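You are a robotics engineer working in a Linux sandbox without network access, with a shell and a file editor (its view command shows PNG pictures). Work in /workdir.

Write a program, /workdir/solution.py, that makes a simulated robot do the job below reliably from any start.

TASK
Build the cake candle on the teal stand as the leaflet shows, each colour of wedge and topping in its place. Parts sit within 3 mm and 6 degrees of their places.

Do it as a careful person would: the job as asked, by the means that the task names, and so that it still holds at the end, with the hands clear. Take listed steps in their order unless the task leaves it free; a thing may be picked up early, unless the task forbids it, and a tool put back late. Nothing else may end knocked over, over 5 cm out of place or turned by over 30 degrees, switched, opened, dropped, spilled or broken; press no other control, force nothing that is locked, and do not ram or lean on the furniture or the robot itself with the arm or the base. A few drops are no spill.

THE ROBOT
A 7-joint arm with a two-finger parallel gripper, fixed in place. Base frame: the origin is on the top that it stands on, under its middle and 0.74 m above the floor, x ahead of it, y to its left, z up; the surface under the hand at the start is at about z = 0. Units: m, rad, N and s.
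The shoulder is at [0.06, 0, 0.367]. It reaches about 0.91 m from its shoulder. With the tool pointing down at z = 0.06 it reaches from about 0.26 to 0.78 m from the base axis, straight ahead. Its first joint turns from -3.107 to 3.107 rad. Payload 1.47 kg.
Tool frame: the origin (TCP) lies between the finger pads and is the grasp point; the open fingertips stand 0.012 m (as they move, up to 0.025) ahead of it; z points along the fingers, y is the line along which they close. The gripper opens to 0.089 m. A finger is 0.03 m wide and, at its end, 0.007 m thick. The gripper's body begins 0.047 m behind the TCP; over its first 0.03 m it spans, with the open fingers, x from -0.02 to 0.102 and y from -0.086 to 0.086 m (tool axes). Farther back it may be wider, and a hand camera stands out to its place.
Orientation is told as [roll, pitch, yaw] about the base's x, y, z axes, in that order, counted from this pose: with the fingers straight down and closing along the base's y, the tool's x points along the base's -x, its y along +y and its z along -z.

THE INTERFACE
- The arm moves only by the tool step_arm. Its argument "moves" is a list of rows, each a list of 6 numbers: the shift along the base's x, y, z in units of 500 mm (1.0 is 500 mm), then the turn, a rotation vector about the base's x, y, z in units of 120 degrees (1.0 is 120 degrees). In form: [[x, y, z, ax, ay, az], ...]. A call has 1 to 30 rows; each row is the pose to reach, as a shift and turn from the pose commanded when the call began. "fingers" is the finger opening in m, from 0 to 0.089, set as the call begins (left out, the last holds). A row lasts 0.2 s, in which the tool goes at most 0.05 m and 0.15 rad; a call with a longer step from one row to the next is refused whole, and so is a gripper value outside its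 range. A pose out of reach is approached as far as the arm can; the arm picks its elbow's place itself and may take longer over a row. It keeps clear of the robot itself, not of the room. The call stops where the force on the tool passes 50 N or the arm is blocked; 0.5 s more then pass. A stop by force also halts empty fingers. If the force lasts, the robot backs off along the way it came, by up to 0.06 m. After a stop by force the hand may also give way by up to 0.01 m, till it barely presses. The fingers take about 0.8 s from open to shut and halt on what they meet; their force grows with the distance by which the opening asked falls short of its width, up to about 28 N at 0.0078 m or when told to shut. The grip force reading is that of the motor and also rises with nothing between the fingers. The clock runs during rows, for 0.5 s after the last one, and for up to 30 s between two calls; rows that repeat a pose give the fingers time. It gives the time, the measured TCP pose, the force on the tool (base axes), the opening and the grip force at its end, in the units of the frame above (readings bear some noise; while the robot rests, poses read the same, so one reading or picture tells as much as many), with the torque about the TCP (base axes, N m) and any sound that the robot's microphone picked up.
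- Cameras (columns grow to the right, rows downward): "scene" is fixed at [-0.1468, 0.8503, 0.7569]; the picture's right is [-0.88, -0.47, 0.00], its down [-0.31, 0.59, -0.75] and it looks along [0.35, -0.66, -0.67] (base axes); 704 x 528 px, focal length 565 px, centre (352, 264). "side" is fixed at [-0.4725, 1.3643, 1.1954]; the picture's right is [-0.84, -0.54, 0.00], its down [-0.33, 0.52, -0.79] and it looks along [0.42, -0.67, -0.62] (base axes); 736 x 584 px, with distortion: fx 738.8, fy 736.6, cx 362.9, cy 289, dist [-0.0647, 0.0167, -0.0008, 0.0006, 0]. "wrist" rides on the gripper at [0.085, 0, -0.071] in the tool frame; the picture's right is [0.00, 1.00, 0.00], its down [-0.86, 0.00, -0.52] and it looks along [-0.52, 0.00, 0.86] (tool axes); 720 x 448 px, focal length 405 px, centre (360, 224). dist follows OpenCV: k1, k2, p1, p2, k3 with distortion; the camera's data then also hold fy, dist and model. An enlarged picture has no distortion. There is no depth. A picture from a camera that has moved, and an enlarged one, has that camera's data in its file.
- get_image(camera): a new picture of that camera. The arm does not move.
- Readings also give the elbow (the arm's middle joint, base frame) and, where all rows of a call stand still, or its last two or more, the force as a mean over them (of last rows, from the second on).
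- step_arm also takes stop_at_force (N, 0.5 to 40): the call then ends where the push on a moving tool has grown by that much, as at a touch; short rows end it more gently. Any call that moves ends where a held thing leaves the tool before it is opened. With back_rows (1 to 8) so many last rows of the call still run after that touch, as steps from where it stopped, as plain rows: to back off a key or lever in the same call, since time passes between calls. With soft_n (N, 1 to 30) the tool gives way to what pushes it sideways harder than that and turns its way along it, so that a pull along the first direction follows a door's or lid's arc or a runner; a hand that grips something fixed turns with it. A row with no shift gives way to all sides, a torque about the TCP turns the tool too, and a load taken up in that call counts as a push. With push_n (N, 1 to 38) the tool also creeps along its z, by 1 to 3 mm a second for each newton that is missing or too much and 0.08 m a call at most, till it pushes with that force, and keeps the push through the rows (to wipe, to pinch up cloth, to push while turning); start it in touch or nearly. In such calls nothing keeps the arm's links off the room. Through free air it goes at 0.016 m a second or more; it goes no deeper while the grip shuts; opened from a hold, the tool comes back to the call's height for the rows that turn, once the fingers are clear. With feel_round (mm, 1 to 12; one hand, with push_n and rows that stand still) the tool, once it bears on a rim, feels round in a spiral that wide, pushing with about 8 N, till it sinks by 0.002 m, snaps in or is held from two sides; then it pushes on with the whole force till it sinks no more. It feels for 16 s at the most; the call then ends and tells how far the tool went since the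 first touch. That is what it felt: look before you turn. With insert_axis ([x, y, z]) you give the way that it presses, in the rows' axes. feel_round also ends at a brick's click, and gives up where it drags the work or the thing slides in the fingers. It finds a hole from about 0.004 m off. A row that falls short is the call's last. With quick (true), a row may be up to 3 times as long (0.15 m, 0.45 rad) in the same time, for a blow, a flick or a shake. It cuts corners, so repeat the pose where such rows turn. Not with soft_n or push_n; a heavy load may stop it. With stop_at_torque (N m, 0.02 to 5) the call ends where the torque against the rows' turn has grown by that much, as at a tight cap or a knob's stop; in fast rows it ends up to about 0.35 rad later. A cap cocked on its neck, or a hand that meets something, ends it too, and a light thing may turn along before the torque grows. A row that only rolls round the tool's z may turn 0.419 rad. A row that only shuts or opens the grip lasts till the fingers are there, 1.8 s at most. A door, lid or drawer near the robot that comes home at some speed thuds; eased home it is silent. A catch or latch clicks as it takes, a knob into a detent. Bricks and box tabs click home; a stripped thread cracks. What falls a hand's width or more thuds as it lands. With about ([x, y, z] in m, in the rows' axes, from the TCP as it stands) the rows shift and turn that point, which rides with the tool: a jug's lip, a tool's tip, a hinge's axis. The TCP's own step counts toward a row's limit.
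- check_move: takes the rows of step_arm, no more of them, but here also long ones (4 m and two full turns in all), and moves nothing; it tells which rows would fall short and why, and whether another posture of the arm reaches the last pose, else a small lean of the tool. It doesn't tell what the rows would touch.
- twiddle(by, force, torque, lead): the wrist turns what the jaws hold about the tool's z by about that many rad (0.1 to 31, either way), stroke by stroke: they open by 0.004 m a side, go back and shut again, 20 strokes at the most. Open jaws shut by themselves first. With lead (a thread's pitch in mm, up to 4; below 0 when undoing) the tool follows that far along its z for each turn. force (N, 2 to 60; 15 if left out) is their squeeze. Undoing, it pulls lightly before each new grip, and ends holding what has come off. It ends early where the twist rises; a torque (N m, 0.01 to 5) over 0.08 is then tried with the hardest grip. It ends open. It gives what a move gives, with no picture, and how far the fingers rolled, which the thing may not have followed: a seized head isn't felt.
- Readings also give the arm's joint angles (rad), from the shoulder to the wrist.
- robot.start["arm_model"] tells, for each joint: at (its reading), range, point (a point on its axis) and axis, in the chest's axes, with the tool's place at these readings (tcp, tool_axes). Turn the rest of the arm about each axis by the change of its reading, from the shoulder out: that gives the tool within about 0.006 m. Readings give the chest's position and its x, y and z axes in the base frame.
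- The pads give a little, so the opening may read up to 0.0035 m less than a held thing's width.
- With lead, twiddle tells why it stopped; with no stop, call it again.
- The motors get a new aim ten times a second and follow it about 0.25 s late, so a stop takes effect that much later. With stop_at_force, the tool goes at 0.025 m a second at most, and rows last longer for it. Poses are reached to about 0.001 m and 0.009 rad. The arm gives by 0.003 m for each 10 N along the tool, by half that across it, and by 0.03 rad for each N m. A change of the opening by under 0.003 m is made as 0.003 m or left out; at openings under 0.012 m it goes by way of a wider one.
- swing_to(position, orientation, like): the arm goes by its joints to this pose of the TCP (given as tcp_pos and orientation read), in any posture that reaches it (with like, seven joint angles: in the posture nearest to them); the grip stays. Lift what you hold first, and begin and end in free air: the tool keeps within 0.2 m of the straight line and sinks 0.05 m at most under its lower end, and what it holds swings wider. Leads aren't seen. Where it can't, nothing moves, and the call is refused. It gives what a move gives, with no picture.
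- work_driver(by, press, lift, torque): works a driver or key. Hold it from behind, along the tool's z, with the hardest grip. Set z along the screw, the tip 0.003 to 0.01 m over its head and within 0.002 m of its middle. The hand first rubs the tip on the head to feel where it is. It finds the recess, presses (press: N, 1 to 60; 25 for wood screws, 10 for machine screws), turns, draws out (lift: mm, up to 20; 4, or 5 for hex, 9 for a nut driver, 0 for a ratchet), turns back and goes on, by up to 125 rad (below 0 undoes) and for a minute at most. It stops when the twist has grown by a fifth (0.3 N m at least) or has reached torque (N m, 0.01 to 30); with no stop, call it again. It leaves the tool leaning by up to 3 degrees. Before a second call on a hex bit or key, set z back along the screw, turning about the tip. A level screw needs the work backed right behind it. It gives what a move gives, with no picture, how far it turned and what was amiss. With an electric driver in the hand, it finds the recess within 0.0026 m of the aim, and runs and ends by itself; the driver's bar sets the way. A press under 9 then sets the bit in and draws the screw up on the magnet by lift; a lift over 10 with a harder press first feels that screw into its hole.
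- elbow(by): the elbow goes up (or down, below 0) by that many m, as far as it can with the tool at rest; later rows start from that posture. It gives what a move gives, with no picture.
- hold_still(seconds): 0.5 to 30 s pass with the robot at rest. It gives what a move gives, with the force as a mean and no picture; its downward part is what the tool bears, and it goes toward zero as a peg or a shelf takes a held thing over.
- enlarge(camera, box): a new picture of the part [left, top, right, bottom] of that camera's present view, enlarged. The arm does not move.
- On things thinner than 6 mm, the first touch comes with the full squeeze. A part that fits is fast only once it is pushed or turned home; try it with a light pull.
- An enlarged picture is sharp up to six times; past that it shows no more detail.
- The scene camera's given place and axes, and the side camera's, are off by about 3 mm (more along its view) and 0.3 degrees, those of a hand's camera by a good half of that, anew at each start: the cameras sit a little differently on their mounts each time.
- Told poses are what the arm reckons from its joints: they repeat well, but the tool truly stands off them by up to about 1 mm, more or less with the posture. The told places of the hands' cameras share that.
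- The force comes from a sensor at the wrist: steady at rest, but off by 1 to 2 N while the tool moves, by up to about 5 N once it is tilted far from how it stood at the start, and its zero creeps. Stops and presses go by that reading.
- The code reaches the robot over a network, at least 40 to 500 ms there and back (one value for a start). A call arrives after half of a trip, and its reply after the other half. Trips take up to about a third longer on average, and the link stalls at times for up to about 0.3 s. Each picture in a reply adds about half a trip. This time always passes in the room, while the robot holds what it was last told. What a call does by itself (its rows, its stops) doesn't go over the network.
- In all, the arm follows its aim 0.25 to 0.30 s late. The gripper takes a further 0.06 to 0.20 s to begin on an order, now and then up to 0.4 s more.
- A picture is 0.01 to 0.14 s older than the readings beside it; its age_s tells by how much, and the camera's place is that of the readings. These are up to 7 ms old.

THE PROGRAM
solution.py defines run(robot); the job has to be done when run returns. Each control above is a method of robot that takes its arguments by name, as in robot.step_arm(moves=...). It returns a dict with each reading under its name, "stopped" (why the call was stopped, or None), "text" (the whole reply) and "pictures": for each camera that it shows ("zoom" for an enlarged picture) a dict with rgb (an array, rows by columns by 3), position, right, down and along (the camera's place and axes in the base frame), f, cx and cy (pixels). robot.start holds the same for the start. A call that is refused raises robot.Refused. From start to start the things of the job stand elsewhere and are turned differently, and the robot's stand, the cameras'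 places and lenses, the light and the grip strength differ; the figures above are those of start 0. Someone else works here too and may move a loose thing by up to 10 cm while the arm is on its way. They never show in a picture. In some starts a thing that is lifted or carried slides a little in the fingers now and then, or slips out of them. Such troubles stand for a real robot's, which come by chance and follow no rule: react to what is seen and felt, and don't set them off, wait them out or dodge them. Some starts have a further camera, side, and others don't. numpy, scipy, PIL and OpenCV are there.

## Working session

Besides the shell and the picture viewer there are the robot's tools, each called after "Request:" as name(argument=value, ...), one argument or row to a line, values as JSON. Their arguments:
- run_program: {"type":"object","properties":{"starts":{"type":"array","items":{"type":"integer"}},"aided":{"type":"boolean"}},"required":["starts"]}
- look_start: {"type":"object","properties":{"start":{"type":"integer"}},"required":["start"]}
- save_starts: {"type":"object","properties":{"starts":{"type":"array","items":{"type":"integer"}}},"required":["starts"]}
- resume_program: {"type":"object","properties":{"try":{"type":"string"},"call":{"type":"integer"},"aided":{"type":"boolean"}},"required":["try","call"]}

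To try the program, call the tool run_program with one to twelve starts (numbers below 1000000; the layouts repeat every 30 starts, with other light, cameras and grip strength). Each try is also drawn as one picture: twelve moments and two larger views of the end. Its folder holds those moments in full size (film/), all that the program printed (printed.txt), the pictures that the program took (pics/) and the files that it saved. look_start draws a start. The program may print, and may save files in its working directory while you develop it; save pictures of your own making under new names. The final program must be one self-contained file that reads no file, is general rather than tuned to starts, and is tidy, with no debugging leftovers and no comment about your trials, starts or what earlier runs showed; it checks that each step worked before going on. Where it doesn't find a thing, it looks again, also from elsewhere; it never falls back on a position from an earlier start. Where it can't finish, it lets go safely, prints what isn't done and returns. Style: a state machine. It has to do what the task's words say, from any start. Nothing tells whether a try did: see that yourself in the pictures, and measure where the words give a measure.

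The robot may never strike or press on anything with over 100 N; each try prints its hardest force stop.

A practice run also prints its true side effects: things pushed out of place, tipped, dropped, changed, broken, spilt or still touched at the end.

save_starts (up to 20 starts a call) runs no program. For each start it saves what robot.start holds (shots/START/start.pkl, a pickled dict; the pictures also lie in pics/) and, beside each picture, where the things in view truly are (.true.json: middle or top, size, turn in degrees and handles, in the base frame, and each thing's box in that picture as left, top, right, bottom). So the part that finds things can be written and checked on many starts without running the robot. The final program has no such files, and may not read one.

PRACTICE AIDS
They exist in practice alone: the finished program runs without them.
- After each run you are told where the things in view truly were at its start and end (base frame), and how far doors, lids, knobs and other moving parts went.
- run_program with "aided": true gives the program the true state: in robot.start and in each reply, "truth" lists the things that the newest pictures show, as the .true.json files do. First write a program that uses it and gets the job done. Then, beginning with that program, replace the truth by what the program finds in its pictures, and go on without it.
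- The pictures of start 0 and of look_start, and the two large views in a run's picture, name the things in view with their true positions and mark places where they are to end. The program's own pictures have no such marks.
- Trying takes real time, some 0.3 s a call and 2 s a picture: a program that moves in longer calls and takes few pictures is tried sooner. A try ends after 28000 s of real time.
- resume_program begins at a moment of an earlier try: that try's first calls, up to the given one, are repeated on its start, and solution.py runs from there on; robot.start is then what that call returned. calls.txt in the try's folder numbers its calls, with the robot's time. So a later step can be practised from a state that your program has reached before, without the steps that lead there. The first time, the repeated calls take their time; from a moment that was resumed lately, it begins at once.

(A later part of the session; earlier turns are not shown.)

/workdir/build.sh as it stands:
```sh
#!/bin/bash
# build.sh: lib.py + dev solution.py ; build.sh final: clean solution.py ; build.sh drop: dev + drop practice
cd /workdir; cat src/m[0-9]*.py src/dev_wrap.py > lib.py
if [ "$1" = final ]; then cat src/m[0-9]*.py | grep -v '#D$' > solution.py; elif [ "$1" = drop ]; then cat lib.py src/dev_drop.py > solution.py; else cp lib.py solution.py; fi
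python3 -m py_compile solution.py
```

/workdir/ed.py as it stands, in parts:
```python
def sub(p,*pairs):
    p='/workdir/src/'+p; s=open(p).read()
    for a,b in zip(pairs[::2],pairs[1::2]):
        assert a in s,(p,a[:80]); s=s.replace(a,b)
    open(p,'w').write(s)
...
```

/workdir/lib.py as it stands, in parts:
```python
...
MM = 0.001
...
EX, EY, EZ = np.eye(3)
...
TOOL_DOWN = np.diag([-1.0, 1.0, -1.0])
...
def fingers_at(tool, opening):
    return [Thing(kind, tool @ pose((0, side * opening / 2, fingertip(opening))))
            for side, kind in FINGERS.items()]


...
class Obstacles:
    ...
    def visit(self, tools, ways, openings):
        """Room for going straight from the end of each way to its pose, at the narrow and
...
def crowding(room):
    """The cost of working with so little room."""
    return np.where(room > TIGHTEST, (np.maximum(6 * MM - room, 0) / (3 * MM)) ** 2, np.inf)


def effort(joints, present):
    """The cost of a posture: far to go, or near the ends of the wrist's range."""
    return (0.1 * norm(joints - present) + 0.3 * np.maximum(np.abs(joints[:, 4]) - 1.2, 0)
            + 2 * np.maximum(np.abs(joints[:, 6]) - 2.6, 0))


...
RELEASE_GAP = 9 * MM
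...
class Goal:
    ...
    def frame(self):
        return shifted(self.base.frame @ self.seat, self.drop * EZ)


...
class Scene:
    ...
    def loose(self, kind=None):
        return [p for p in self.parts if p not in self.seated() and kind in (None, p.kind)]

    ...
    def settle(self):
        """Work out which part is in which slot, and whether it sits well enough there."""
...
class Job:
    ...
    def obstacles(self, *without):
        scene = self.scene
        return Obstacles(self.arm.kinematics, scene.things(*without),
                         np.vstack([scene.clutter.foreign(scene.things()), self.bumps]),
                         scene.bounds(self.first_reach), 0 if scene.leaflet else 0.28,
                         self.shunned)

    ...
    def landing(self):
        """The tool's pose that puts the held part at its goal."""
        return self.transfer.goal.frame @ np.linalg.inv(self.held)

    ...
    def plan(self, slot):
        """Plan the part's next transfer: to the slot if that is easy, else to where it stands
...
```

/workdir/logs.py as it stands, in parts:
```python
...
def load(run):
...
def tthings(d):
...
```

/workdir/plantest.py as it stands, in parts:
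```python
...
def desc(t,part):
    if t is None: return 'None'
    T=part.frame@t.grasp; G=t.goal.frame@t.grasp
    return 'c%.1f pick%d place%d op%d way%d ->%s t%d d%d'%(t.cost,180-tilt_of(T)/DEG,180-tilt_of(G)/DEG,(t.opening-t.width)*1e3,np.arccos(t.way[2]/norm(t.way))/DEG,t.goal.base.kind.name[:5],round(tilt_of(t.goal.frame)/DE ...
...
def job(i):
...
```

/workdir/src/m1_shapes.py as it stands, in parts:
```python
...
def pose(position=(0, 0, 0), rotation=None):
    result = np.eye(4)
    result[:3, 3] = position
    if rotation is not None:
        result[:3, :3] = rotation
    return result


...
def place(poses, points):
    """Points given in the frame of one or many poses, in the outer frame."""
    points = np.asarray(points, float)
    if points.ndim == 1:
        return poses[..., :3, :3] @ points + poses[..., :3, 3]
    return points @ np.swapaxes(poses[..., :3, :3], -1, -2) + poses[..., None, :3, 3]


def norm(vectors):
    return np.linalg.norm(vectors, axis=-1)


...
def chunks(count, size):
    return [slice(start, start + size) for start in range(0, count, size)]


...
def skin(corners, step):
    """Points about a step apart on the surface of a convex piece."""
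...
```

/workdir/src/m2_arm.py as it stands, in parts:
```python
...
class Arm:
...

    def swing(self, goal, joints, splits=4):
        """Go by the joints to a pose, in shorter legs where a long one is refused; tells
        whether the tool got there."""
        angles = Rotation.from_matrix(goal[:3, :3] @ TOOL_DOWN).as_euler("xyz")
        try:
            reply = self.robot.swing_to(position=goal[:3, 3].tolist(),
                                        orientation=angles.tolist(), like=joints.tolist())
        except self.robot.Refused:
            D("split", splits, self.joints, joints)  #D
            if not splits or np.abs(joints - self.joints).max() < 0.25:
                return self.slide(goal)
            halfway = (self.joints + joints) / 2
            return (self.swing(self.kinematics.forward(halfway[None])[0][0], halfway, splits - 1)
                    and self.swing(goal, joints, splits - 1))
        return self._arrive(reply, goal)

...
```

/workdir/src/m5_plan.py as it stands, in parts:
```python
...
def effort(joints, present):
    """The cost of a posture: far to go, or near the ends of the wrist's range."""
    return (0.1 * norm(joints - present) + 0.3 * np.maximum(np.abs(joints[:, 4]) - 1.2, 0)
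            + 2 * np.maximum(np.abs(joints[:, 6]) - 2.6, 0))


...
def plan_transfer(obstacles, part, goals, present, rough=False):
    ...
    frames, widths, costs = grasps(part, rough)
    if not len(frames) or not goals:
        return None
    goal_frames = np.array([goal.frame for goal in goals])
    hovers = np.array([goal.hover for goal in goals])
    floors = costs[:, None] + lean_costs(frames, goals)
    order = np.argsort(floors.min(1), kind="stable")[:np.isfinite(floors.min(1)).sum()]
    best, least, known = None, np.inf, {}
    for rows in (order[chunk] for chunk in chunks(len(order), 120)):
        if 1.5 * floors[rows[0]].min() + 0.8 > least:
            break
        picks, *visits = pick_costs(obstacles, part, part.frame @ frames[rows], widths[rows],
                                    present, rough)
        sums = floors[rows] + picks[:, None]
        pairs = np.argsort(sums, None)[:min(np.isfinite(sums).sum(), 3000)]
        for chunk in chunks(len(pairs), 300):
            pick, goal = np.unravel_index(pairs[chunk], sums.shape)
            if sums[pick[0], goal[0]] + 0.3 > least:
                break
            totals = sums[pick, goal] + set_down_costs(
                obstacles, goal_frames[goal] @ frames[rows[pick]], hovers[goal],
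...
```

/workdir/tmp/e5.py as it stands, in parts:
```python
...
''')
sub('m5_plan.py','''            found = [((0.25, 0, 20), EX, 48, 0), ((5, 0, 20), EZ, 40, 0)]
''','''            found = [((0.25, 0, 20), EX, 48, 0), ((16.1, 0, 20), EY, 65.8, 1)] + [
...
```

```bash
cd /workdir; cat > tmp/touch.py <<'E'
import sys; sys.path.insert(0,'/workdir')
from logs import *
run=sys.argv[1]; calls=list(map(int,sys.argv[2:]))
log=pickle.load(open(f'runs/{run}/log.pkl','rb')); P=load(run)
for n in calls:
    name,kw,r=log[n]
    tool=pose(r['tcp_pos'],Rotation.from_euler('xyz',r['orientation']).as_matrix()@TOOL_DOWN)
    d=[p for p in P if p['n']<n][-1]
    f=np.array(r['wrist_force'])-np.array(log[d['n']-1][2]['wrist_force']) if 'wrist_force' in log[d['n']-1][2] else 0
    tq=np.array(r['ft_torque'])-np.array(log[d['n']-1][2]['ft_torque'])
    print(n,name,r['stopped'],'F',np.round(f,1),'T',np.round(tq,3),'op',r['opening'])
    ths=[t for t in tthings(d) if t.kind.family in('wedge','stand','candle') and t.frame[2,3]<0.04]
    for side,fg in zip((1,-1),fingers_at(tool,r['opening'])):
        pts=place(fg.frame,np.vstack([skin(s,0.001) for s in fg.kind.solids]))
        for t in ths:
            tr=KDTree(place(t.frame,np.vstack([skin(s,0.001) for s in t.kind.solids]))) if norm(t.middle-tool[:3,3])<0.09 and t.kind.family=='wedge' else None
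            if tr is None: continue
            dist,idx=tr.query(pts); k=dist.argmin()
            print('   finger',side,t.kind.name,'gap %.1f'%(dist[k]*1e3),'in finger',np.round(place(np.linalg.inv(fg.frame),pts[k])*1e3,1),'in wedge',np.round(place(np.linalg.inv(t.frame),tr.data[idx[k]])*1e3,1))
E
python3 tmp/touch.py 019_start154 113 118 123 138; python3 tmp/touch.py 019_start157 61 67 96 101 106 111 117
```

```text
113 step_arm stopped in row 12: the force on the tool changed by as much as was asked; the commanded pose now lies on the row's line, as far along as the tool got F [0.1 0.2 0.9] T [0.03 0.   0.  ] op 0.0476
   finger 1 yellow wedge gap 26.1 in finger [-15.3   2.1  -2.1] in wedge [16.1 32.9 40. ]
   finger -1 yellow wedge gap 1.1 in finger [-12.7  -2.5  -0.6] in wedge [-23.8   9.5  40. ]
118 step_arm stopped in row 12: the force on the tool changed by as much as was asked; the commanded pose now lies on the row's line, as far along as the tool got F [0.2 0.1 1.1] T [ 0.03  0.03 -0.01] op 0.0476
   finger 1 yellow wedge gap 26.8 in finger [-15.3   2.1  -2.1] in wedge [16.1 32.9 40. ]
   finger -1 yellow wedge gap 1.1 in finger [-13.5  -3.3  -0.8] in wedge [-23.8   9.5  40. ]
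123 step_arm stopped in row 13: the force on the tool changed by as much as was asked; the commanded pose now lies on the row's line, as far along as the tool got F [-0.3  0.5  0.8] T [-0.02  0.03 -0.01] op 0.0476
   finger 1 brown wedge gap 71.1 in finger [-13.7   0.1  -2.4] in wedge [-22.   11.3  40. ]
   finger 1 yellow wedge gap 24.4 in finger [-15.3   2.1  -2.1] in wedge [14.  31.7 39.6]
   finger -1 brown wedge gap 18.0 in finger [-15.3  -7.3  -2.1] in wedge [-23.8   9.5  40. ]
   finger -1 yellow wedge gap 0.7 in finger [-12.7  -2.1  -0.6] in wedge [-23.8   8.4  40. ]
138 step_arm stopped in row 12: the force on the tool changed by as much as was asked; the commanded pose now lies on the row's line, as far along as the tool got F [-0.1  0.  -0.1] T [ 0.    0.01 -0.01] op 0.0476
   finger 1 brown wedge gap 71.6 in finger [-13.1   0.1  -1.8] in wedge [-22.   11.3  40. ]
   finger 1 yellow wedge gap 23.4 in finger [-15.3   2.1  -2.1] in wedge [16.1 32.9 40. ]
   finger -1 brown wedge gap 17.9 in finger [-14.2  -7.3  -1. ] in wedge [-23.8   9.5  40. ]
   finger -1 yellow wedge gap 0.8 in finger [-10.1  -2.6  -0.6] in wedge [-23.8   8.4  40. ]
61 step_arm stopped in row 8: the force on the tool changed by as much as was asked; the commanded pose now lies on the row's line, as far along as the tool got F [ 0.3  0.1 -0.1] T [-0.03  0.05  0.  ] op 0.0475
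   finger 1 pink wedge gap 28.8 in finger [-15.7   2.1 -15.9] in wedge [14.  31.7 39.6]
   finger -1 pink wedge gap 3.0 in finger [-15.7  -3.6 -15.9] in wedge [-23.8   9.5  39.4]
67 step_arm stopped in row 7: the force on the tool changed by as much as was asked; the commanded pose now lies on the row's line, as far along as the tool got F [ 0.4 -0.2  0.3] T [0.03 0.05 0.  ] op 0.0475
   finger 1 pink wedge gap 28.2 in finger [-15.7   2.1 -15.9] in wedge [12.7 31.  39.6]
   finger -1 pink wedge gap 3.4 in finger [-15.7  -2.1 -15.9] in wedge [-23.8   9.5  40. ]
96 step_arm stopped in row 12: the force on the tool changed by as much as was asked; the commanded pose now lies on the row's line, as far along as the tool got F [-0.1  0.  -0.2] T [ 0.01 -0.01  0.  ] op 0.0475
   finger 1 brown wedge gap 25.8 in finger [-15.3   2.1  -2.1] in wedge [14.8 32.2 39.6]
   finger -1 brown wedge gap 0.6 in finger [-14.6  -2.1  -1.4] in wedge [-23.8   9.5  40. ]
101 step_arm stopped in row 13: the force on the tool changed by as much as was asked; the commanded pose now lies on the row's line, as far along as the tool got F [-0.1 -0.6  1.4] T [0.04 0.03 0.02] op 0.0475
   finger 1 brown wedge gap 27.0 in finger [-15.3   2.1  -2.1] in wedge [14.8 32.2 39.6]
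   finger -1 brown wedge gap 1.4 in finger [-14.7  -3.3  -1.5] in wedge [-23.8   9.5  40. ]
106 step_arm stopped in row 13: the force on the tool changed by as much as was asked; the commanded pose now lies on the row's line, as far along as the tool got F [0.1 0.4 0.6] T [-0.02  0.    0.01] op 0.0475
   finger 1 brown wedge gap 24.1 in finger [-15.3   2.1  -2.1] in wedge [14.8 32.2 39.6]
   finger 1 pink wedge gap 70.9 in finger [-13.7   0.1  -2.4] in wedge [-22.   11.3  40. ]
   finger -1 brown wedge gap 0.9 in finger [-14.2  -2.1  -1. ] in wedge [-23.3   8.6  40. ]
   finger -1 pink wedge gap 17.3 in finger [-15.3  -7.3  -2.1] in wedge [-23.8   9.5  40. ]
111 step_arm stopped in row 13: the force on the tool changed by as much as was asked; the commanded pose now lies on the row's line, as far along as the tool got F [ 0.1 -0.1 -0.1] T [0.04 0.02 0.  ] op 0.0475
   finger 1 brown wedge gap 26.9 in finger [-15.3   2.1  -2.1] in wedge [16.1 32.9 40. ]
   finger -1 brown wedge gap 1.0 in finger [-14.7  -4.4  -1.5] in wedge [-23.8   9.5  40. ]
117 step_arm stopped in row 8: the force on the tool changed by as much as was asked; the commanded pose now lies on the row's line, as far along as the tool got F [ 0.1 -0.5  1.1] T [-0.01 -0.01  0.01] op 0.0475
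   finger 1 brown wedge gap 27.2 in finger [-15.3   2.1  -2.1] in wedge [12.7 31.  28.8]
   finger 1 pink wedge gap 71.5 in finger [-13.7   0.1  -2.3] in wedge [-22.   11.3  28.3]
   finger -1 brown wedge gap 2.4 in finger [-15.3  -2.1  -2.1] in wedge [-23.8   9.5  28.1]
   finger -1 pink wedge gap 18.5 in finger [-15.3  -7.3  -2.1] in wedge [-23.8   9.5  28.1]
```

```bash
cd /workdir; cat plantest.py; cat replay.py | head -40; grep -h "plan .*wedge" runs/019_start*/trace.txt | grep -o "cost[0-9.]* w[0-9]* op[0-9]* way[0-9]* place[0-9]*" | awk '{print $2,$5}' | sort | uniq -c
```

```text
from dev import *
from lib import _fmt
def world(i):
    P,S,R=true_things(i); L=layout(i).get('leaflet'); L=(L if L is not None else S.frame@pose((.02,.305,0)))@pose((0,-.0965,0))
    return P,S,R,Thing(LEAFLET,L)
def desc(t,part):
    if t is None: return 'None'
    T=part.frame@t.grasp; G=t.goal.frame@t.grasp
    return 'c%.1f pick%d place%d op%d way%d ->%s t%d d%d'%(t.cost,180-tilt_of(T)/DEG,180-tilt_of(G)/DEG,(t.opening-t.width)*1e3,np.arccos(t.way[2]/norm(t.way))/DEG,t.goal.base.kind.name[:5],round(tilt_of(t.goal.frame)/DEG),round(t.goal.drop*1e3))
class R0:
    class Refused(Exception): pass
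def job(i):
    r=R0(); r.start=start(i); r.start.setdefault('stopped',None); j=Job(r); s=j.scene
    P,s.stand,s.rack,s.leaflet=world(i); s.parts=[Part(p.kind,p.frame) for p in P]
    import pickle; LY=pickle.load(open('tmp/lying.pkl','rb'))
    for k,p in enumerate(s.parts):
        if (i,k) in LY and not p.upright and tilt_of(LY[i,k])>.5: p.frame=p.kind.resting(place(LY[i,k],p.kind.middle),tipped(LY[i,k][:3,:3],tilt_of(p.frame)))
    if i==18: s.leaflet.frame=flat_pose(.648,-.037,0,-48*DEG)
    LF={24:(689,-116,-137)}
    if i in LF: s.leaflet.frame=flat_pose(LF[i][0]*MM,LF[i][1]*MM,0,LF[i][2]*DEG)@pose((0,-.0965,0))
    c=s.clutter; loc=place(np.linalg.inv(s.stand.frame),c.cells); ok=(abs(loc[:,0])<.62)&(loc[:,1]>-.6)&(loc[:,1]<.39)
    c.bare=c.cells[ok]; c.sides=footprint(c.bare); j.arm.joints=RAISED_POSTURE.copy()
    return j
if __name__=='__main__':
  for i in map(int,sys.argv[1:]):
    j=job(i); s=j.scene; out=[]
    for n in range(40):
        s.settle(); slots=[x for x in s.slots if not x.done and x.tries<5 and s.base(x)]
        if not slots: break
        step=min(x.step for x in slots); pairs=[(x,p) for x in slots if x.step==step for p in s.loose(x.kind)]
        slot,p=min(pairs,key=lambda q:(q[1].tries//3,q[1].upright)); j.part=p; slot.tries+=1; p.tries+=1; t0=time.time(); j.plan(slot); t=j.transfer
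        if t is None or t.cost>6 or not p.upright or time.time()-t0>3: out.append('%s t%d: %s %.0fs'%(p.kind.name[:5],round(tilt_of(p.frame)/DEG),desc(t,p),time.time()-t0))
        if t: p.frame=t.goal.base.frame@t.goal.seat
        else: p.tries+=3
    print(i,'ALL' if all(x.done for x in s.slots) else 'FAIL','\n   '.join(out),flush=True)
"""replay(run, upto): runs that try's own solution.py against its log till call upto; returns (module, job)"""
import pickle,importlib.util,cv2,numpy as np
class Stop(Exception): pass
class Fake:
    class Refused(Exception): pass
    def __init__(s,log,upto): s.log=log; s.n=0; s.upto=upto; s.start=s._fat(log[0][2])
    def _fat(s,r):
        r=dict(r)
        if r.get('pictures'): r['pictures']={k:{**p,'rgb':cv2.imdecode(p['rgb'],1)} for k,p in r['pictures'].items()}
        return r
    def __getattr__(s,name):
        def call(**kw):
            s.n+=1
            if s.n>s.upto: s.last=(name,kw); raise Stop
            n,k,r=s.log[s.n]; assert n==name,(s.n,n,name)
            if isinstance(r,str): raise s.Refused(r)
            return s._fat(r)
        return call
def replay(run,upto,path=None):
    import sys
    sp=importlib.util.spec_from_file_location('sol',path or f'runs/{run}/solution.py'); m=importlib.util.module_from_spec(sp); sys.modules['sol']=m; sp.loader.exec_module(m)
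    f=Fake(pickle.load(open(f'runs/{run}/log.pkl','rb')),upto); j=m.Job(f)
    try: j.run()
    except Stop: pass
    return m,j
     50 w48 place0
      8 w48 place10
      5 w48 place20
      9 w48 place32
     11 w48 place45
      1 w57 place20
      1 w58 place15
      1 w58 place5
      1 w66 place0
      2 w66 place15
```

```bash
cd /workdir; cat > tmp/tight.py <<'E'
import sys; sys.path.insert(0,'/workdir')
from plantest import *
import lib
base=lib.set_down_costs
def variant(k):
    def f(obstacles, tools, hovers, widths, known):
        keys = [row.tobytes() for row in np.round(np.c_[tools[:, :3].reshape(-1, 12), hovers, widths], 4) + 0.0]
        rows = np.array(list({key: k for k, key in enumerate(keys) if key not in known}.values()))
        if len(rows):
            room, joints = obstacles.visit(tools[rows], hovers[rows, None] * EZ,(widths[rows], widths[rows] + RELEASE_GAP))
            extra=k*np.maximum(2.5*MM-room,0)/MM*(widths[rows]>40*MM)
            known.update(zip([keys[k] for k in rows], crowding(room) + extra+ effort(joints, joints)))
        return np.array([known[key] for key in keys])
    return f
for i in map(int,sys.argv[1:]):
    j=job(i); s=j.scene
    for n in range(12):
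        s.settle(); slots=[x for x in s.slots if not x.done and x.tries<5 and s.base(x) and x.kind.family=='wedge']
        if not slots: break
        step=min(x.step for x in slots); pairs=[(x,p) for x in slots if x.step==step for p in s.loose(x.kind)]
        slot,p=min(pairs,key=lambda q:(q[1].tries//3,q[1].upright)); j.part=p; slot.tries+=1; p.tries+=1
        out=[]
        for k in (0,3):
            lib.set_down_costs=variant(k); j.plan(slot); t=j.transfer
            if not t: out.append('None'); continue
            j.held=np.linalg.inv(t.grasp); room=j.room(j.landing(),t.goal.hover*EZ,t.width+RELEASE_GAP); j.held=None
            out.append((desc(t,p),'w%.0f room %.1f'%(t.width/MM,room/MM),np.round(t.grasp[:3,3]/MM).tolist()))
            if room>2.5*MM: break
        if len(out)>1: print(i,s.slots.index(slot)//2,*out,flush=True)
        if t: p.frame=t.goal.base.frame@t.goal.seat
E
./build.sh; (python3 tmp/tight.py $(seq 0 14) > tmp/t1.txt &  python3 tmp/tight.py $(seq 15 29) > tmp/t2.txt; wait); cat tmp/t1.txt tmp/t2.txt
```

```text
0 3 ('c2.2 pick9 place9 op16 way0 ->stand t0 d0', 'w48 room 2.4', [0.0, 3.0, 44.0]) ('c2.3 pick9 place9 op16 way0 ->stand t0 d0', 'w48 room 3.2', [0.0, 3.0, 49.0])
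0 4 ('c5.2 pick20 place20 op16 way20 ->stand t0 d0', 'w48 room 2.0', [0.0, -2.0, 55.0]) ('c4.7 pick32 place32 op16 way0 ->stand t0 d0', 'w48 room 4.7', [0.0, 1.0, 52.0])
0 5 ('c8.3 pick45 place45 op16 way0 ->stand t0 d0', 'w48 room 1.9', [0.0, -6.0, 56.0]) ('c9.9 pick45 place45 op16 way0 ->stand t0 d0', 'w48 room 1.9', [0.0, -6.0, 56.0])
1 5 ('c8.5 pick45 place45 op16 way0 ->stand t0 d0', 'w48 room 1.9', [0.0, -6.0, 56.0]) ('c10.2 pick45 place45 op16 way0 ->stand t0 d0', 'w48 room 1.9', [0.0, -6.0, 56.0])
2 5 ('c8.5 pick45 place45 op16 way0 ->stand t0 d0', 'w48 room 1.9', [0.0, 6.0, 56.0]) ('c10.2 pick45 place45 op16 way0 ->stand t0 d0', 'w48 room 1.9', [0.0, 6.0, 56.0])
3 5 ('c8.3 pick45 place45 op16 way0 ->stand t0 d0', 'w48 room 1.9', [0.0, 6.0, 56.0]) ('c10.0 pick45 place45 op16 way0 ->stand t0 d0', 'w48 room 1.9', [0.0, 6.0, 56.0])
4 3 ('c3.8 pick31 place32 op16 way0 ->stand t0 d0', 'w48 room 2.2', [0.0, 11.0, 39.0]) ('c3.0 pick31 place32 op16 way0 ->stand t0 d0', 'w48 room 5.1', [0.0, 14.0, 43.0])
4 5 ('c8.2 pick45 place45 op16 way0 ->stand t0 d0', 'w48 room 1.9', [0.0, -6.0, 56.0]) ('c9.9 pick45 place45 op16 way0 ->stand t0 d0', 'w48 room 1.9', [0.0, -6.0, 56.0])
5 1 ('c3.8 pick32 place32 op16 way0 ->stand t0 d0', 'w48 room 2.2', [0.0, 11.0, 39.0]) ('c2.9 pick32 place32 op16 way0 ->stand t0 d0', 'w48 room 5.1', [0.0, 14.0, 43.0])
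5 3 ('c3.9 pick20 place20 op16 way0 ->stand t0 d0', 'w48 room 1.8', [0.0, 0.0, 50.0]) ('c2.7 pick20 place20 op16 way0 ->stand t0 d0', 'w48 room 4.8', [0.0, 5.0, 46.0])
5 5 ('c8.3 pick45 place45 op16 way0 ->stand t0 d0', 'w48 room 1.9', [0.0, 6.0, 56.0]) ('c10.0 pick45 place45 op16 way0 ->stand t0 d0', 'w48 room 1.9', [0.0, 6.0, 56.0])
6 5 ('c8.6 pick45 place45 op16 way0 ->stand t0 d0', 'w48 room 1.9', [0.0, 6.0, 56.0]) ('c10.3 pick45 place45 op16 way0 ->stand t0 d0', 'w48 room 1.9', [0.0, 6.0, 56.0])
7 3 ('c4.6 pick20 place20 op16 way20 ->stand t0 d0', 'w48 room 1.8', [0.0, 0.0, 50.0]) ('c5.5 pick20 place20 op16 way20 ->stand t0 d0', 'w48 room 4.8', [0.0, 5.0, 46.0])
7 5 ('c8.3 pick45 place45 op16 way0 ->stand t0 d0', 'w48 room 1.9', [0.0, 6.0, 56.0]) ('c10.0 pick45 place45 op16 way0 ->stand t0 d0', 'w48 room 1.9', [0.0, 6.0, 56.0])
8 5 ('c8.5 pick45 place45 op16 way0 ->stand t0 d0', 'w48 room 1.9', [0.0, 6.0, 56.0]) ('c10.2 pick45 place45 op16 way0 ->stand t0 d0', 'w48 room 1.9', [0.0, 6.0, 56.0])
9 1 ('c2.1 pick9 place9 op16 way0 ->stand t0 d0', 'w48 room 2.4', [0.0, 3.0, 44.0]) ('c2.3 pick9 place9 op16 way0 ->stand t0 d0', 'w48 room 3.2', [0.0, 3.0, 49.0])
9 5 ('c8.4 pick45 place45 op16 way0 ->stand t0 d0', 'w48 room 1.9', [0.0, 6.0, 56.0]) ('c10.1 pick45 place45 op16 way0 ->stand t0 d0', 'w48 room 1.9', [0.0, 6.0, 56.0])
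10 5 ('c8.2 pick45 place45 op16 way0 ->stand t0 d0', 'w48 room 1.9', [0.0, -6.0, 56.0]) ('c9.9 pick45 place45 op16 way0 ->stand t0 d0', 'w48 room 1.9', [0.0, -6.0, 56.0])
11 1 ('c5.3 pick32 place32 op16 way0 ->stand t0 d0', 'w48 room 1.9', [0.0, 1.0, 47.0]) ('c4.3 pick32 place32 op16 way0 ->stand t0 d0', 'w48 room 4.7', [0.0, 1.0, 52.0])
11 4 ('c5.4 pick32 place32 op16 way0 ->stand t0 d0', 'w48 room 1.9', [0.0, 1.0, 47.0]) ('c4.4 pick32 place32 op16 way0 ->stand t0 d0', 'w48 room 4.7', [0.0, 1.0, 52.0])
11 5 ('c8.3 pick45 place45 op16 way0 ->stand t0 d0', 'w48 room 1.9', [0.0, 6.0, 56.0]) ('c10.0 pick45 place45 op16 way0 ->stand t0 d0', 'w48 room 1.9', [0.0, 6.0, 56.0])
12 3 ('c3.9 pick20 place20 op16 way0 ->stand t0 d0', 'w48 room 1.8', [0.0, 0.0, 50.0]) ('c2.6 pick20 place20 op16 way0 ->stand t0 d0', 'w48 room 4.8', [0.0, 5.0, 46.0])
12 5 ('c8.2 pick45 place45 op16 way0 ->stand t0 d0', 'w48 room 1.9', [0.0, 6.0, 56.0]) ('c9.9 pick45 place45 op16 way0 ->stand t0 d0', 'w48 room 1.9', [0.0, 6.0, 56.0])
13 5 ('c8.5 pick45 place45 op16 way0 ->stand t0 d0', 'w48 room 1.9', [0.0, -6.0, 56.0]) ('c10.2 pick45 place45 op16 way0 ->stand t0 d0', 'w48 room 1.9', [0.0, -6.0, 56.0])
14 2 ('c8.0 pick45 place45 op16 way0 ->stand t0 d0', 'w48 room 1.6', [0.0, -2.0, 52.0]) ('c10.0 pick45 place45 op16 way0 ->stand t0 d0', 'w48 room 1.9', [0.0, -6.0, 56.0])
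14 5 ('c8.2 pick45 place44 op16 way0 ->stand t0 d0', 'w48 room 1.9', [0.0, -6.0, 56.0]) ('c9.9 pick45 place44 op16 way0 ->stand t0 d0', 'w48 room 1.9', [0.0, -6.0, 56.0])
15 2 ('c7.7 pick20 place20 op15 way0 ->stand t0 d0', 'w57 room 0.3', [15.0, -0.0, 41.0]) ('c14.2 pick20 place20 op15 way0 ->stand t0 d0', 'w57 room 0.3', [15.0, -0.0, 41.0])
15 3 ('c7.6 pick20 place20 op15 way0 ->stand t0 d0', 'w57 room 0.3', [15.0, -0.0, 41.0]) ('c14.1 pick20 place20 op15 way0 ->stand t0 d0', 'w57 room 0.3', [15.0, -0.0, 41.0])
15 5 ('c8.3 pick45 place45 op16 way0 ->stand t0 d0', 'w48 room 1.9', [0.0, 6.0, 56.0]) ('c10.0 pick45 place45 op16 way0 ->stand t0 d0', 'w48 room 1.9', [0.0, 6.0, 56.0])
16 5 ('c8.5 pick45 place45 op16 way0 ->stand t0 d0', 'w48 room 1.9', [0.0, 6.0, 56.0]) ('c10.2 pick45 place45 op16 way0 ->stand t0 d0', 'w48 room 1.9', [0.0, 6.0, 56.0])
17 5 ('c8.3 pick45 place45 op16 way0 ->stand t0 d0', 'w48 room 1.9', [0.0, -6.0, 56.0]) ('c10.0 pick45 place45 op16 way0 ->stand t0 d0', 'w48 room 1.9', [0.0, -6.0, 56.0])
18 4 ('c3.9 pick20 place20 op16 way0 ->stand t0 d0', 'w48 room 1.8', [0.0, 0.0, 50.0]) ('c2.6 pick20 place20 op16 way0 ->stand t0 d0', 'w48 room 4.8', [0.0, 5.0, 46.0])
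18 5 ('c8.2 pick45 place45 op16 way0 ->stand t0 d0', 'w48 room 1.9', [0.0, 6.0, 56.0]) ('c9.9 pick45 place45 op16 way0 ->stand t0 d0', 'w48 room 1.9', [0.0, 6.0, 56.0])
19 5 ('c8.4 pick45 place45 op16 way0 ->stand t0 d0', 'w48 room 1.9', [0.0, 6.0, 56.0]) ('c10.1 pick45 place45 op16 way0 ->stand t0 d0', 'w48 room 1.9', [0.0, 6.0, 56.0])
20 5 ('c8.3 pick45 place45 op16 way0 ->stand t0 d0', 'w48 room 1.9', [0.0, 6.0, 56.0]) ('c9.9 pick45 place45 op16 way0 ->stand t0 d0', 'w48 room 1.9', [0.0, 6.0, 56.0])
21 5 ('c8.3 pick45 place45 op16 way0 ->stand t0 d0', 'w48 room 1.9', [0.0, 6.0, 56.0]) ('c10.0 pick45 place45 op16 way0 ->stand t0 d0', 'w48 room 1.9', [0.0, 6.0, 56.0])
22 2 ('c2.3 pick9 place9 op16 way0 ->stand t0 d0', 'w48 room 2.4', [0.0, 3.0, 44.0]) ('c2.4 pick9 place9 op16 way0 ->stand t0 d0', 'w48 room 3.2', [0.0, 3.0, 49.0])
22 3 ('c3.9 pick20 place20 op16 way0 ->stand t0 d0', 'w48 room 1.8', [0.0, 0.0, 50.0]) ('c3.3 pick20 place20 op16 way0 ->stand t0 d0', 'w48 room 4.9', [0.0, 3.0, 51.0])
22 5 ('c8.1 pick45 place45 op16 way0 ->stand t0 d0', 'w48 room 1.9', [0.0, -6.0, 56.0]) ('c9.8 pick45 place45 op16 way0 ->stand t0 d0', 'w48 room 1.9', [0.0, -6.0, 56.0])
23 5 ('c8.4 pick45 place45 op16 way0 ->stand t0 d0', 'w48 room 1.9', [0.0, 6.0, 56.0]) ('c10.0 pick45 place45 op16 way0 ->stand t0 d0', 'w48 room 1.9', [0.0, 6.0, 56.0])
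24 5 ('c8.4 pick45 place45 op16 way0 ->stand t0 d0', 'w48 room 1.9', [0.0, 6.0, 56.0]) ('c10.1 pick45 place45 op16 way0 ->stand t0 d0', 'w48 room 1.9', [0.0, 6.0, 56.0])
25 5 ('c8.4 pick45 place45 op16 way0 ->stand t0 d0', 'w48 room 1.9', [0.0, 6.0, 56.0]) ('c10.1 pick45 place45 op16 way0 ->stand t0 d0', 'w48 room 1.9', [0.0, 6.0, 56.0])
26 5 ('c8.3 pick45 place45 op16 way0 ->stand t0 d0', 'w48 room 1.9', [0.0, 6.0, 56.0]) ('c10.0 pick45 place45 op16 way0 ->stand t0 d0', 'w48 room 1.9', [0.0, 6.0, 56.0])
27 5 ('c8.2 pick45 place45 op16 way0 ->stand t0 d0', 'w48 room 1.9', [0.0, -6.0, 56.0]) ('c9.9 pick45 place45 op16 way0 ->stand t0 d0', 'w48 room 1.9', [0.0, -6.0, 56.0])
28 3 ('c2.2 pick9 place9 op16 way0 ->stand t0 d0', 'w48 room 2.4', [0.0, 3.0, 44.0]) ('c2.3 pick9 place9 op16 way0 ->stand t0 d0', 'w48 room 3.2', [0.0, 3.0, 49.0])
28 5 ('c8.2 pick45 place45 op16 way0 ->stand t0 d0', 'w48 room 1.9', [0.0, -6.0, 56.0]) ('c9.9 pick45 place45 op16 way0 ->stand t0 d0', 'w48 room 1.9', [0.0, -6.0, 56.0])
29 5 ('c8.1 pick45 place45 op16 way0 ->stand t0 d0', 'w48 room 1.9', [0.0, -6.0, 56.0]) ('c9.8 pick45 place45 op16 way0 ->stand t0 d0', 'w48 room 1.9', [0.0, -6.0, 56.0])
```

```bash
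cd /workdir; cp -r src tmp/src_v019; cat ed.py; python3 - <<'E'
from ed import *
sub('m5_plan.py','''        if 1.5 * floors[rows[0]].min() + 0.8 > least:
            break
''','''        floor = floors[rows[0]].min()
        if floor + 0.5 + 0.05 * floor ** 2 > least:
            break
''','''    """The cost of a posture: far to go, or near the ends of the wrist's range."""
    return (0.1 * norm(joints - present) + 0.3 * np.maximum(np.abs(joints[:, 4]) - 1.2, 0)
            + 2 * np.maximum(np.abs(joints[:, 6]) - 2.6, 0))
''','''    """The cost of a posture: far to go, leaning back, or near the ends of the wrist's range."""
    return (0.1 * norm(joints - present) + 20 * np.maximum(-joints[:, 1] - 0.55, 0)
            + 0.3 * np.maximum(np.abs(joints[:, 4]) - 1.2, 0)
            + 2 * np.maximum(np.abs(joints[:, 6]) - 2.6, 0))
''')
sub('m2_arm.py','splits=4','splits=3')
E
./build.sh; (python3 tmp/tight.py $(seq 0 14) > tmp/t1.txt &  python3 tmp/tight.py $(seq 15 29) > tmp/t2.txt; wait); cat tmp/t1.txt tmp/t2.txt | grep -v "^[0-9]* 5 "; time (python3 plantest.py $(seq 0 14) > tmp/t1.txt &  python3 plantest.py $(seq 15 29) > tmp/t2.txt; wait); cat tmp/t1.txt tmp/t2.txt | grep -v "pick45 place4[45] op16 way0 ->stand" | cut -c1-110
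```

```text
def sub(p,*pairs):
    p='/workdir/src/'+p; s=open(p).read()
    for a,b in zip(pairs[::2],pairs[1::2]):
        assert a in s,(p,a[:80]); s=s.replace(a,b)
    open(p,'w').write(s)
def cut(p,start,end,new):
    p='/workdir/src/'+p; s=open(p).read(); a=s.index(start); b=s.index(end,a) if end else len(s)
    open(p,'w').write(s[:a]+new+s[b:])
0 3 ('c2.2 pick9 place9 op16 way0 ->stand t0 d0', 'w48 room 2.4', [0.0, 3.0, 44.0]) ('c2.3 pick9 place9 op16 way0 ->stand t0 d0', 'w48 room 3.2', [0.0, 3.0, 49.0])
7 3 ('c4.6 pick20 place20 op16 way20 ->stand t0 d0', 'w48 room 1.8', [0.0, 0.0, 50.0]) ('c4.5 pick32 place32 op16 way0 ->stand t0 d0', 'w48 room 4.7', [0.0, 1.0, 52.0])
9 1 ('c2.1 pick9 place9 op16 way0 ->stand t0 d0', 'w48 room 2.4', [0.0, 3.0, 44.0]) ('c2.3 pick9 place9 op16 way0 ->stand t0 d0', 'w48 room 3.2', [0.0, 3.0, 49.0])
14 2 ('c8.0 pick45 place45 op16 way0 ->stand t0 d0', 'w48 room 1.6', [0.0, -2.0, 52.0]) ('c10.0 pick45 place45 op16 way0 ->stand t0 d0', 'w48 room 1.9', [0.0, -6.0, 56.0])
15 2 ('c7.7 pick20 place20 op15 way0 ->stand t0 d0', 'w57 room 0.3', [15.0, -0.0, 41.0]) ('c14.2 pick20 place20 op15 way0 ->stand t0 d0', 'w57 room 0.3', [15.0, -0.0, 41.0])
15 3 ('c7.6 pick20 place20 op15 way0 ->stand t0 d0', 'w57 room 0.3', [15.0, -0.0, 41.0]) ('c14.1 pick20 place20 op15 way0 ->stand t0 d0', 'w57 room 0.3', [15.0, -0.0, 41.0])
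22 2 ('c2.3 pick9 place9 op16 way0 ->stand t0 d0', 'w48 room 2.4', [0.0, 3.0, 44.0]) ('c2.1 pick9 place9 op16 way0 ->stand t0 d0', 'w48 room 7.3', [0.0, 8.0, 45.0])
28 3 ('c2.2 pick9 place9 op16 way0 ->stand t0 d0', 'w48 room 2.4', [0.0, 3.0, 44.0]) ('c2.0 pick9 place9 op16 way0 ->stand t0 d0', 'w48 room 7.3', [0.0, 8.0, 45.0])
   cream t0: c4.1 pick9 place9 op16 way0 ->brown t0 d2 4s
   cream t0: c4.3 pick9 place9 op16 way10 ->brown t0 d0 5s
   blueb t0: c3.3 pick20 place19 op16 way0 ->yello t0 d0 5s
   straw t122: c9.9 pick10 place44 op16 way0 ->rack t68 d0 1s
   straw t68: c5.5 pick0 place68 op16 way0 ->pink  t0 d0 2s
   cream t128: c9.5 pick9 place64 op16 way0 ->robot t53 d0 1s
   cream t53: c6.0 pick9 place43 op16 way0 ->brown t0 d0 2s
   cream t0: c2.3 pick0 place0 op16 way0 ->brown t0 d0 3s
   cream t0: c3.9 pick10 place9 op16 way0 ->brown t0 d0 7s
   cream t0: c4.4 pick10 place9 op16 way10 ->brown t0 d0 8s
   straw t122: c2.0 pick4 place4 op16 way0 ->robot t122 d0 3s
   straw t122: c9.4 pick10 place44 op16 way0 ->rack t68 d0 1s
   straw t68: c5.5 pick0 place68 op16 way0 ->pink  t0 d0 2s
   cream t0: c2.2 pick0 place0 op16 way0 ->brown t0 d0 4s
   cream t0: c5.0 pick19 place20 op16 way0 ->brown t0 d0 7s
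   cream t0: c4.3 pick9 place9 op16 way10 ->brown t0 d0 8s
   blueb t0: c2.1 pick9 place9 op16 way0 ->yello t0 d0 4s
   cream t0: c3.8 pick10 place9 op16 way0 ->brown t0 d0 8s
   straw t122: c9.6 pick10 place44 op16 way0 ->rack t68 d0 1s
   straw t68: c5.8 pick0 place68 op16 way0 ->pink  t0 d0 2s
   cream t128: c2.0 pick9 place9 op16 way0 ->robot t128 d0 3s
   cream t128: c10.0 pick9 place65 op16 way0 ->robot t53 d0 1s
   cream t53: c6.0 pick9 place42 op16 way0 ->brown t0 d0 2s
   blueb t0: c2.1 pick9 place9 op16 way0 ->yello t0 d0 4s
   cream t0: c2.7 pick0 place0 op16 way0 ->brown t0 d0 6s
   blueb t82: c0.7 pick0 place0 op16 way0 ->robot t82 d0 14s
   blueb t82: c7.0 pick9 place72 op16 way0 ->yello t0 d0 5s
   cream t0: c3.3 pick0 place0 op16 way0 ->brown t0 d0 5s
   cream t0: c2.2 pick0 place0 op16 way0 ->brown t0 d0 4s
   cream t128: c9.3 pick20 place54 op16 way0 ->robot t53 d0 1s
   cream t53: c6.0 pick9 place42 op16 way0 ->brown t0 d0 3s
   straw t0: c2.1 pick10 place9 op16 way0 ->pink  t0 d0 4s
   cream t0: c2.2 pick0 place0 op16 way0 ->brown t0 d0 3s
   blueb t0: c4.7 pick32 place32 op16 way0 ->yello t0 d0 7s
   blueb t0: c2.6 pick9 place9 op16 way10 ->yello t0 d0 6s
   straw t0: c4.6 pick32 place32 op16 way0 ->pink  t0 d0 6s
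   cream t0: c2.2 pick0 place0 op16 way0 ->brown t0 d0 4s
   cream t0: c2.2 pick0 place0 op16 way0 ->brown t0 d0 4s
   blueb t82: c1.4 pick0 place0 op16 way0 ->robot t82 d0 4s
   blueb t82: c6.8 pick10 place72 op16 way0 ->yello t0 d0 5s
   cream t0: c2.3 pick0 place0 op16 way0 ->brown t0 d0 4s
11 ALL pink  t0: c6.0 pick31 place32 op16 way0 ->stand t0 d0 1s
   cream t0: c2.2 pick0 place0 op16 way0 ->brown t0 d0 4s
   blueb t0: c4.8 pick32 place32 op16 way0 ->yello t0 d0 5s
   cream t0: c2.2 pick0 place0 op16 way0 ->brown t0 d0 4s
   straw t0: c3.6 pick20 place20 op16 way20 ->pink  t0 d0 7s
   cream t0: c3.8 pick9 place9 op16 way0 ->brown t0 d0 7s
   cream t0: c2.2 pick0 place0 op16 way0 ->brown t0 d0 3s
   cream t0: c2.3 pick0 place0 op16 way0 ->brown t0 d0 3s
   straw t0: c2.1 pick9 place9 op16 way0 ->pink  t0 d0 3s
   cream t0: c2.3 pick0 place0 op16 way0 ->brown t0 d0 4s
   straw t122: c3.1 pick5 place5 op16 way0 ->robot t122 d0 5s
   straw t122: c9.8 pick10 place43 op16 way0 ->rack t68 d0 2s
   straw t68: c5.7 pick0 place68 op16 way0 ->pink  t0 d0 2s
   cream t0: c2.2 pick0 place0 op16 way0 ->brown t0 d0 4s
   blueb t0: c2.3 pick9 place9 op16 way0 ->yello t0 d0 3s
   cream t0: c5.0 pick20 place19 op16 way0 ->brown t0 d0 7s
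15 ALL yello t0: c7.7 pick20 place20 op15 way0 ->stand t0 d0 1s
   pink  t0: c7.6 pick20 place20 op15 way0 ->stand t0 d0 1s
   straw t122: c2.0 pick5 place5 op16 way0 ->robot t122 d0 2s
   straw t122: c9.9 pick10 place43 op16 way0 ->rack t68 d0 1s
   straw t68: c5.5 pick0 place68 op16 way0 ->pink  t0 d0 2s
   blueb t127: c11.5 pick9 place35 op16 way0 ->robot t82 d0 3s
   blueb t82: c6.8 pick0 place82 op16 way0 ->yello t0 d0 3s
   cream t0: c5.0 pick20 place20 op16 way0 ->brown t0 d0 7s
   cream t0: c2.2 pick0 place0 op16 way0 ->brown t0 d0 4s
   cream t0: c2.3 pick0 place0 op16 way0 ->brown t0 d0 4s
   cream t0: c3.9 pick9 place9 op16 way0 ->brown t0 d0 6s
   blueb t0: c2.1 pick9 place9 op16 way0 ->yello t0 d0 4s
18 ALL yello t0: c14.3 pick60 place60 op7 way0 ->robot t0 d0 38s
   blueb t82: c8.4 pick9 place9 op16 way63 ->robot t82 d0 30s
   blueb t82: c8.3 pick9 place71 op16 way0 ->yello t0 d0 7s
   cream t0: c2.2 pick0 place0 op16 way0 ->brown t0 d0 3s
   straw t122: c1.2 pick0 place0 op16 way0 ->robot t122 d0 1s
   straw t122: c9.6 pick10 place44 op16 way0 ->rack t68 d0 1s
   straw t68: c5.4 pick0 place68 op16 way0 ->pink  t0 d0 2s
   cream t0: c2.2 pick0 place0 op16 way0 ->brown t0 d0 4s
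   cream t0: c2.2 pick0 place0 op16 way0 ->brown t0 d0 3s
   cream t0: c2.2 pick0 place0 op16 way0 ->brown t0 d0 4s
   blueb t0: c2.1 pick9 place9 op16 way0 ->yello t0 d0 5s
   cream t0: c2.2 pick0 place0 op16 way0 ->brown t0 d0 3s
   cream t0: c2.3 pick0 place0 op16 way0 ->brown t0 d0 4s
   straw t0: c3.2 pick20 place20 op16 way0 ->pink  t0 d0 4s
   cream t0: c3.9 pick9 place9 op16 way0 ->brown t0 d0 6s
   blueb t0: c4.9 pick32 place32 op16 way0 ->yello t0 d0 6s
   cream t0: c2.3 pick0 place0 op16 way0 ->brown t0 d0 3s
   cream t0: c2.2 pick0 place0 op16 way0 ->brown t0 d0 3s
   cream t0: c3.8 pick10 place9 op16 way0 ->brown t0 d0 8s
   blueb t0: c2.1 pick9 place9 op16 way0 ->yello t0 d0 5s
   cream t0: c2.2 pick0 place0 op16 way0 ->brown t0 d0 3s
   straw t122: c10.2 pick9 place63 op16 way0 ->rack t68 d0 2s
   straw t68: c5.5 pick0 place68 op16 way0 ->pink  t0 d0 2s
   cream t53: c2.2 pick0 place0 op15 way0 ->robot t53 d0 4s
   cream t53: c6.0 pick9 place43 op16 way0 ->brown t0 d0 2s
   blueb t0: c2.3 pick9 place9 op16 way0 ->yello t0 d0 4s
   cream t0: c5.1 pick20 place20 op16 way0 ->brown t0 d0 5s
   cream t0: c5.5 pick20 place20 op16 way20 ->brown t0 d0 8s
   cream t0: c4.3 pick9 place10 op16 way0 ->brown t0 d2 5s
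   cream t0: c2.2 pick0 place0 op16 way0 ->brown t0 d0 4s
   cream t0: c2.2 pick0 place0 op16 way0 ->brown t0 d0 4s
   cream t0: c2.2 pick0 place0 op16 way0 ->brown t0 d0 3s
   blueb t0: c2.2 pick9 place9 op16 way0 ->yello t0 d0 4s
   cream t0: c3.8 pick9 place9 op16 way0 ->brown t0 d0 8s
   blueb t0: c2.1 pick9 place9 op16 way0 ->yello t0 d0 4s
   cream t0: c2.3 pick0 place0 op16 way0 ->brown t0 d0 4s
   blueb t0: c3.5 pick20 place19 op16 way0 ->yello t0 d0 3s
29 ALL pink  t0: c2.1 pick19 place19 op16 way63 ->robot t0 d0 4s
   blueb t0: c2.1 pick9 place9 op16 way0 ->yello t0 d0 4s
   straw t0: c2.5 pick9 place9 op16 way10 ->pink  t0 d0 5s
   cream t0: c2.2 pick0 place0 op16 way0 ->brown t0 d0 4s
real	6m24.862s
user	12m19.180s
sys	0m1.091s
```

```bash
cd /workdir; python3 - <<'E'
from ed import *
sub('m5_plan.py','''    for rows in (order[chunk] for chunk in chunks(len(order), 120)):
        floor = floors[rows[0]].min()
        if floor + 0.5 + 0.05 * floor ** 2 > least:
            break
''','''    for batch, rows in enumerate(order[chunk] for chunk in chunks(len(order), 120)):
        if (1 if batch < 4 else 1.5) * floors[rows[0]].min() + 0.8 > least:
            break
''')
E
diff -r src tmp/src_v019; ./build.sh; (python3 tmp/tight.py $(seq 0 14) > tmp/t1.txt &  python3 tmp/tight.py $(seq 15 29) > tmp/t2.txt; wait); cat tmp/t1.txt tmp/t2.txt | grep -v "^[0-9]* 5 "; time (python3 plantest.py $(seq 0 14) > tmp/t1.txt &  python3 plantest.py $(seq 15 29) > tmp/t2.txt; wait); cat tmp/t1.txt tmp/t2.txt | grep -c ALL;  cat tmp/t1.txt tmp/t2.txt | grep -E "FAIL|None"
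```

```text
diff -r src/m2_arm.py tmp/src_v019/m2_arm.py
122c122
<     def swing(self, goal, joints, splits=3):
---
>     def swing(self, goal, joints, splits=4):
diff -r src/m5_plan.py tmp/src_v019/m5_plan.py
143,145c143,144
<     """The cost of a posture: far to go, leaning back, or near the ends of the wrist's range."""
<     return (0.1 * norm(joints - present) + 20 * np.maximum(-joints[:, 1] - 0.55, 0)
<             + 0.3 * np.maximum(np.abs(joints[:, 4]) - 1.2, 0)
---
>     """The cost of a posture: far to go, or near the ends of the wrist's range."""
>     return (0.1 * norm(joints - present) + 0.3 * np.maximum(np.abs(joints[:, 4]) - 1.2, 0)
338,339c337,338
<     for batch, rows in enumerate(order[chunk] for chunk in chunks(len(order), 120)):
<         if (1 if batch < 4 else 1.5) * floors[rows[0]].min() + 0.8 > least:
---
>     for rows in (order[chunk] for chunk in chunks(len(order), 120)):
>         if 1.5 * floors[rows[0]].min() + 0.8 > least:
0 3 ('c2.2 pick9 place9 op16 way0 ->stand t0 d0', 'w48 room 2.4', [0.0, 3.0, 44.0]) ('c2.3 pick9 place9 op16 way0 ->stand t0 d0', 'w48 room 3.2', [0.0, 3.0, 49.0])
0 4 ('c5.2 pick20 place20 op16 way20 ->stand t0 d0', 'w48 room 2.0', [0.0, -2.0, 55.0]) ('c4.7 pick32 place32 op16 way0 ->stand t0 d0', 'w48 room 4.7', [0.0, 1.0, 52.0])
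7 3 ('c4.6 pick20 place20 op16 way20 ->stand t0 d0', 'w48 room 1.8', [0.0, 0.0, 50.0]) ('c5.5 pick20 place20 op16 way20 ->stand t0 d0', 'w48 room 4.8', [0.0, 5.0, 46.0])
9 1 ('c2.1 pick9 place9 op16 way0 ->stand t0 d0', 'w48 room 2.4', [0.0, 3.0, 44.0]) ('c2.3 pick9 place9 op16 way0 ->stand t0 d0', 'w48 room 3.2', [0.0, 3.0, 49.0])
11 1 ('c5.3 pick32 place32 op16 way0 ->stand t0 d0', 'w48 room 1.9', [0.0, 1.0, 47.0]) ('c4.3 pick32 place32 op16 way0 ->stand t0 d0', 'w48 room 4.7', [0.0, 1.0, 52.0])
11 4 ('c5.4 pick32 place32 op16 way0 ->stand t0 d0', 'w48 room 1.9', [0.0, 1.0, 47.0]) ('c4.4 pick32 place32 op16 way0 ->stand t0 d0', 'w48 room 4.7', [0.0, 1.0, 52.0])
14 2 ('c8.0 pick45 place45 op16 way0 ->stand t0 d0', 'w48 room 1.6', [0.0, -2.0, 52.0]) ('c10.0 pick45 place45 op16 way0 ->stand t0 d0', 'w48 room 1.9', [0.0, -6.0, 56.0])
15 2 ('c7.7 pick20 place20 op15 way0 ->stand t0 d0', 'w57 room 0.3', [15.0, -0.0, 41.0]) ('c14.2 pick20 place20 op15 way0 ->stand t0 d0', 'w57 room 0.3', [15.0, -0.0, 41.0])
15 3 ('c7.6 pick20 place20 op15 way0 ->stand t0 d0', 'w57 room 0.3', [15.0, -0.0, 41.0]) ('c14.1 pick20 place20 op15 way0 ->stand t0 d0', 'w57 room 0.3', [15.0, -0.0, 41.0])
22 2 ('c2.3 pick9 place9 op16 way0 ->stand t0 d0', 'w48 room 2.4', [0.0, 3.0, 44.0]) ('c2.4 pick9 place9 op16 way0 ->stand t0 d0', 'w48 room 3.2', [0.0, 3.0, 49.0])
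28 3 ('c2.2 pick9 place9 op16 way0 ->stand t0 d0', 'w48 room 2.4', [0.0, 3.0, 44.0]) ('c2.3 pick9 place9 op16 way0 ->stand t0 d0', 'w48 room 3.2', [0.0, 3.0, 49.0])
30
real	3m0.103s
user	5m49.996s
sys	0m0.671s
```

```bash
cd /workdir; python3 - <<'E'
from ed import *
sub('m5_plan.py','batch < 4','batch < 8')
E
./build.sh; time (python3 plantest.py $(seq 0 14) > tmp/t1.txt &  python3 plantest.py $(seq 15 29) > tmp/t2.txt; wait); cat tmp/t1.txt tmp/t2.txt | grep -c ALL;  cat tmp/t1.txt tmp/t2.txt | grep -E "FAIL|None"; python3 tmp/tight.py 0 11 | grep -v "^[0-9]* 5 "
```

```text
30
0 3 ('c2.2 pick9 place9 op16 way0 ->stand t0 d0', 'w48 room 2.4', [0.0, 3.0, 44.0]) ('c2.3 pick9 place9 op16 way0 ->stand t0 d0', 'w48 room 3.2', [0.0, 3.0, 49.0])
real	3m25.428s
user	6m34.437s
sys	0m0.754s
```

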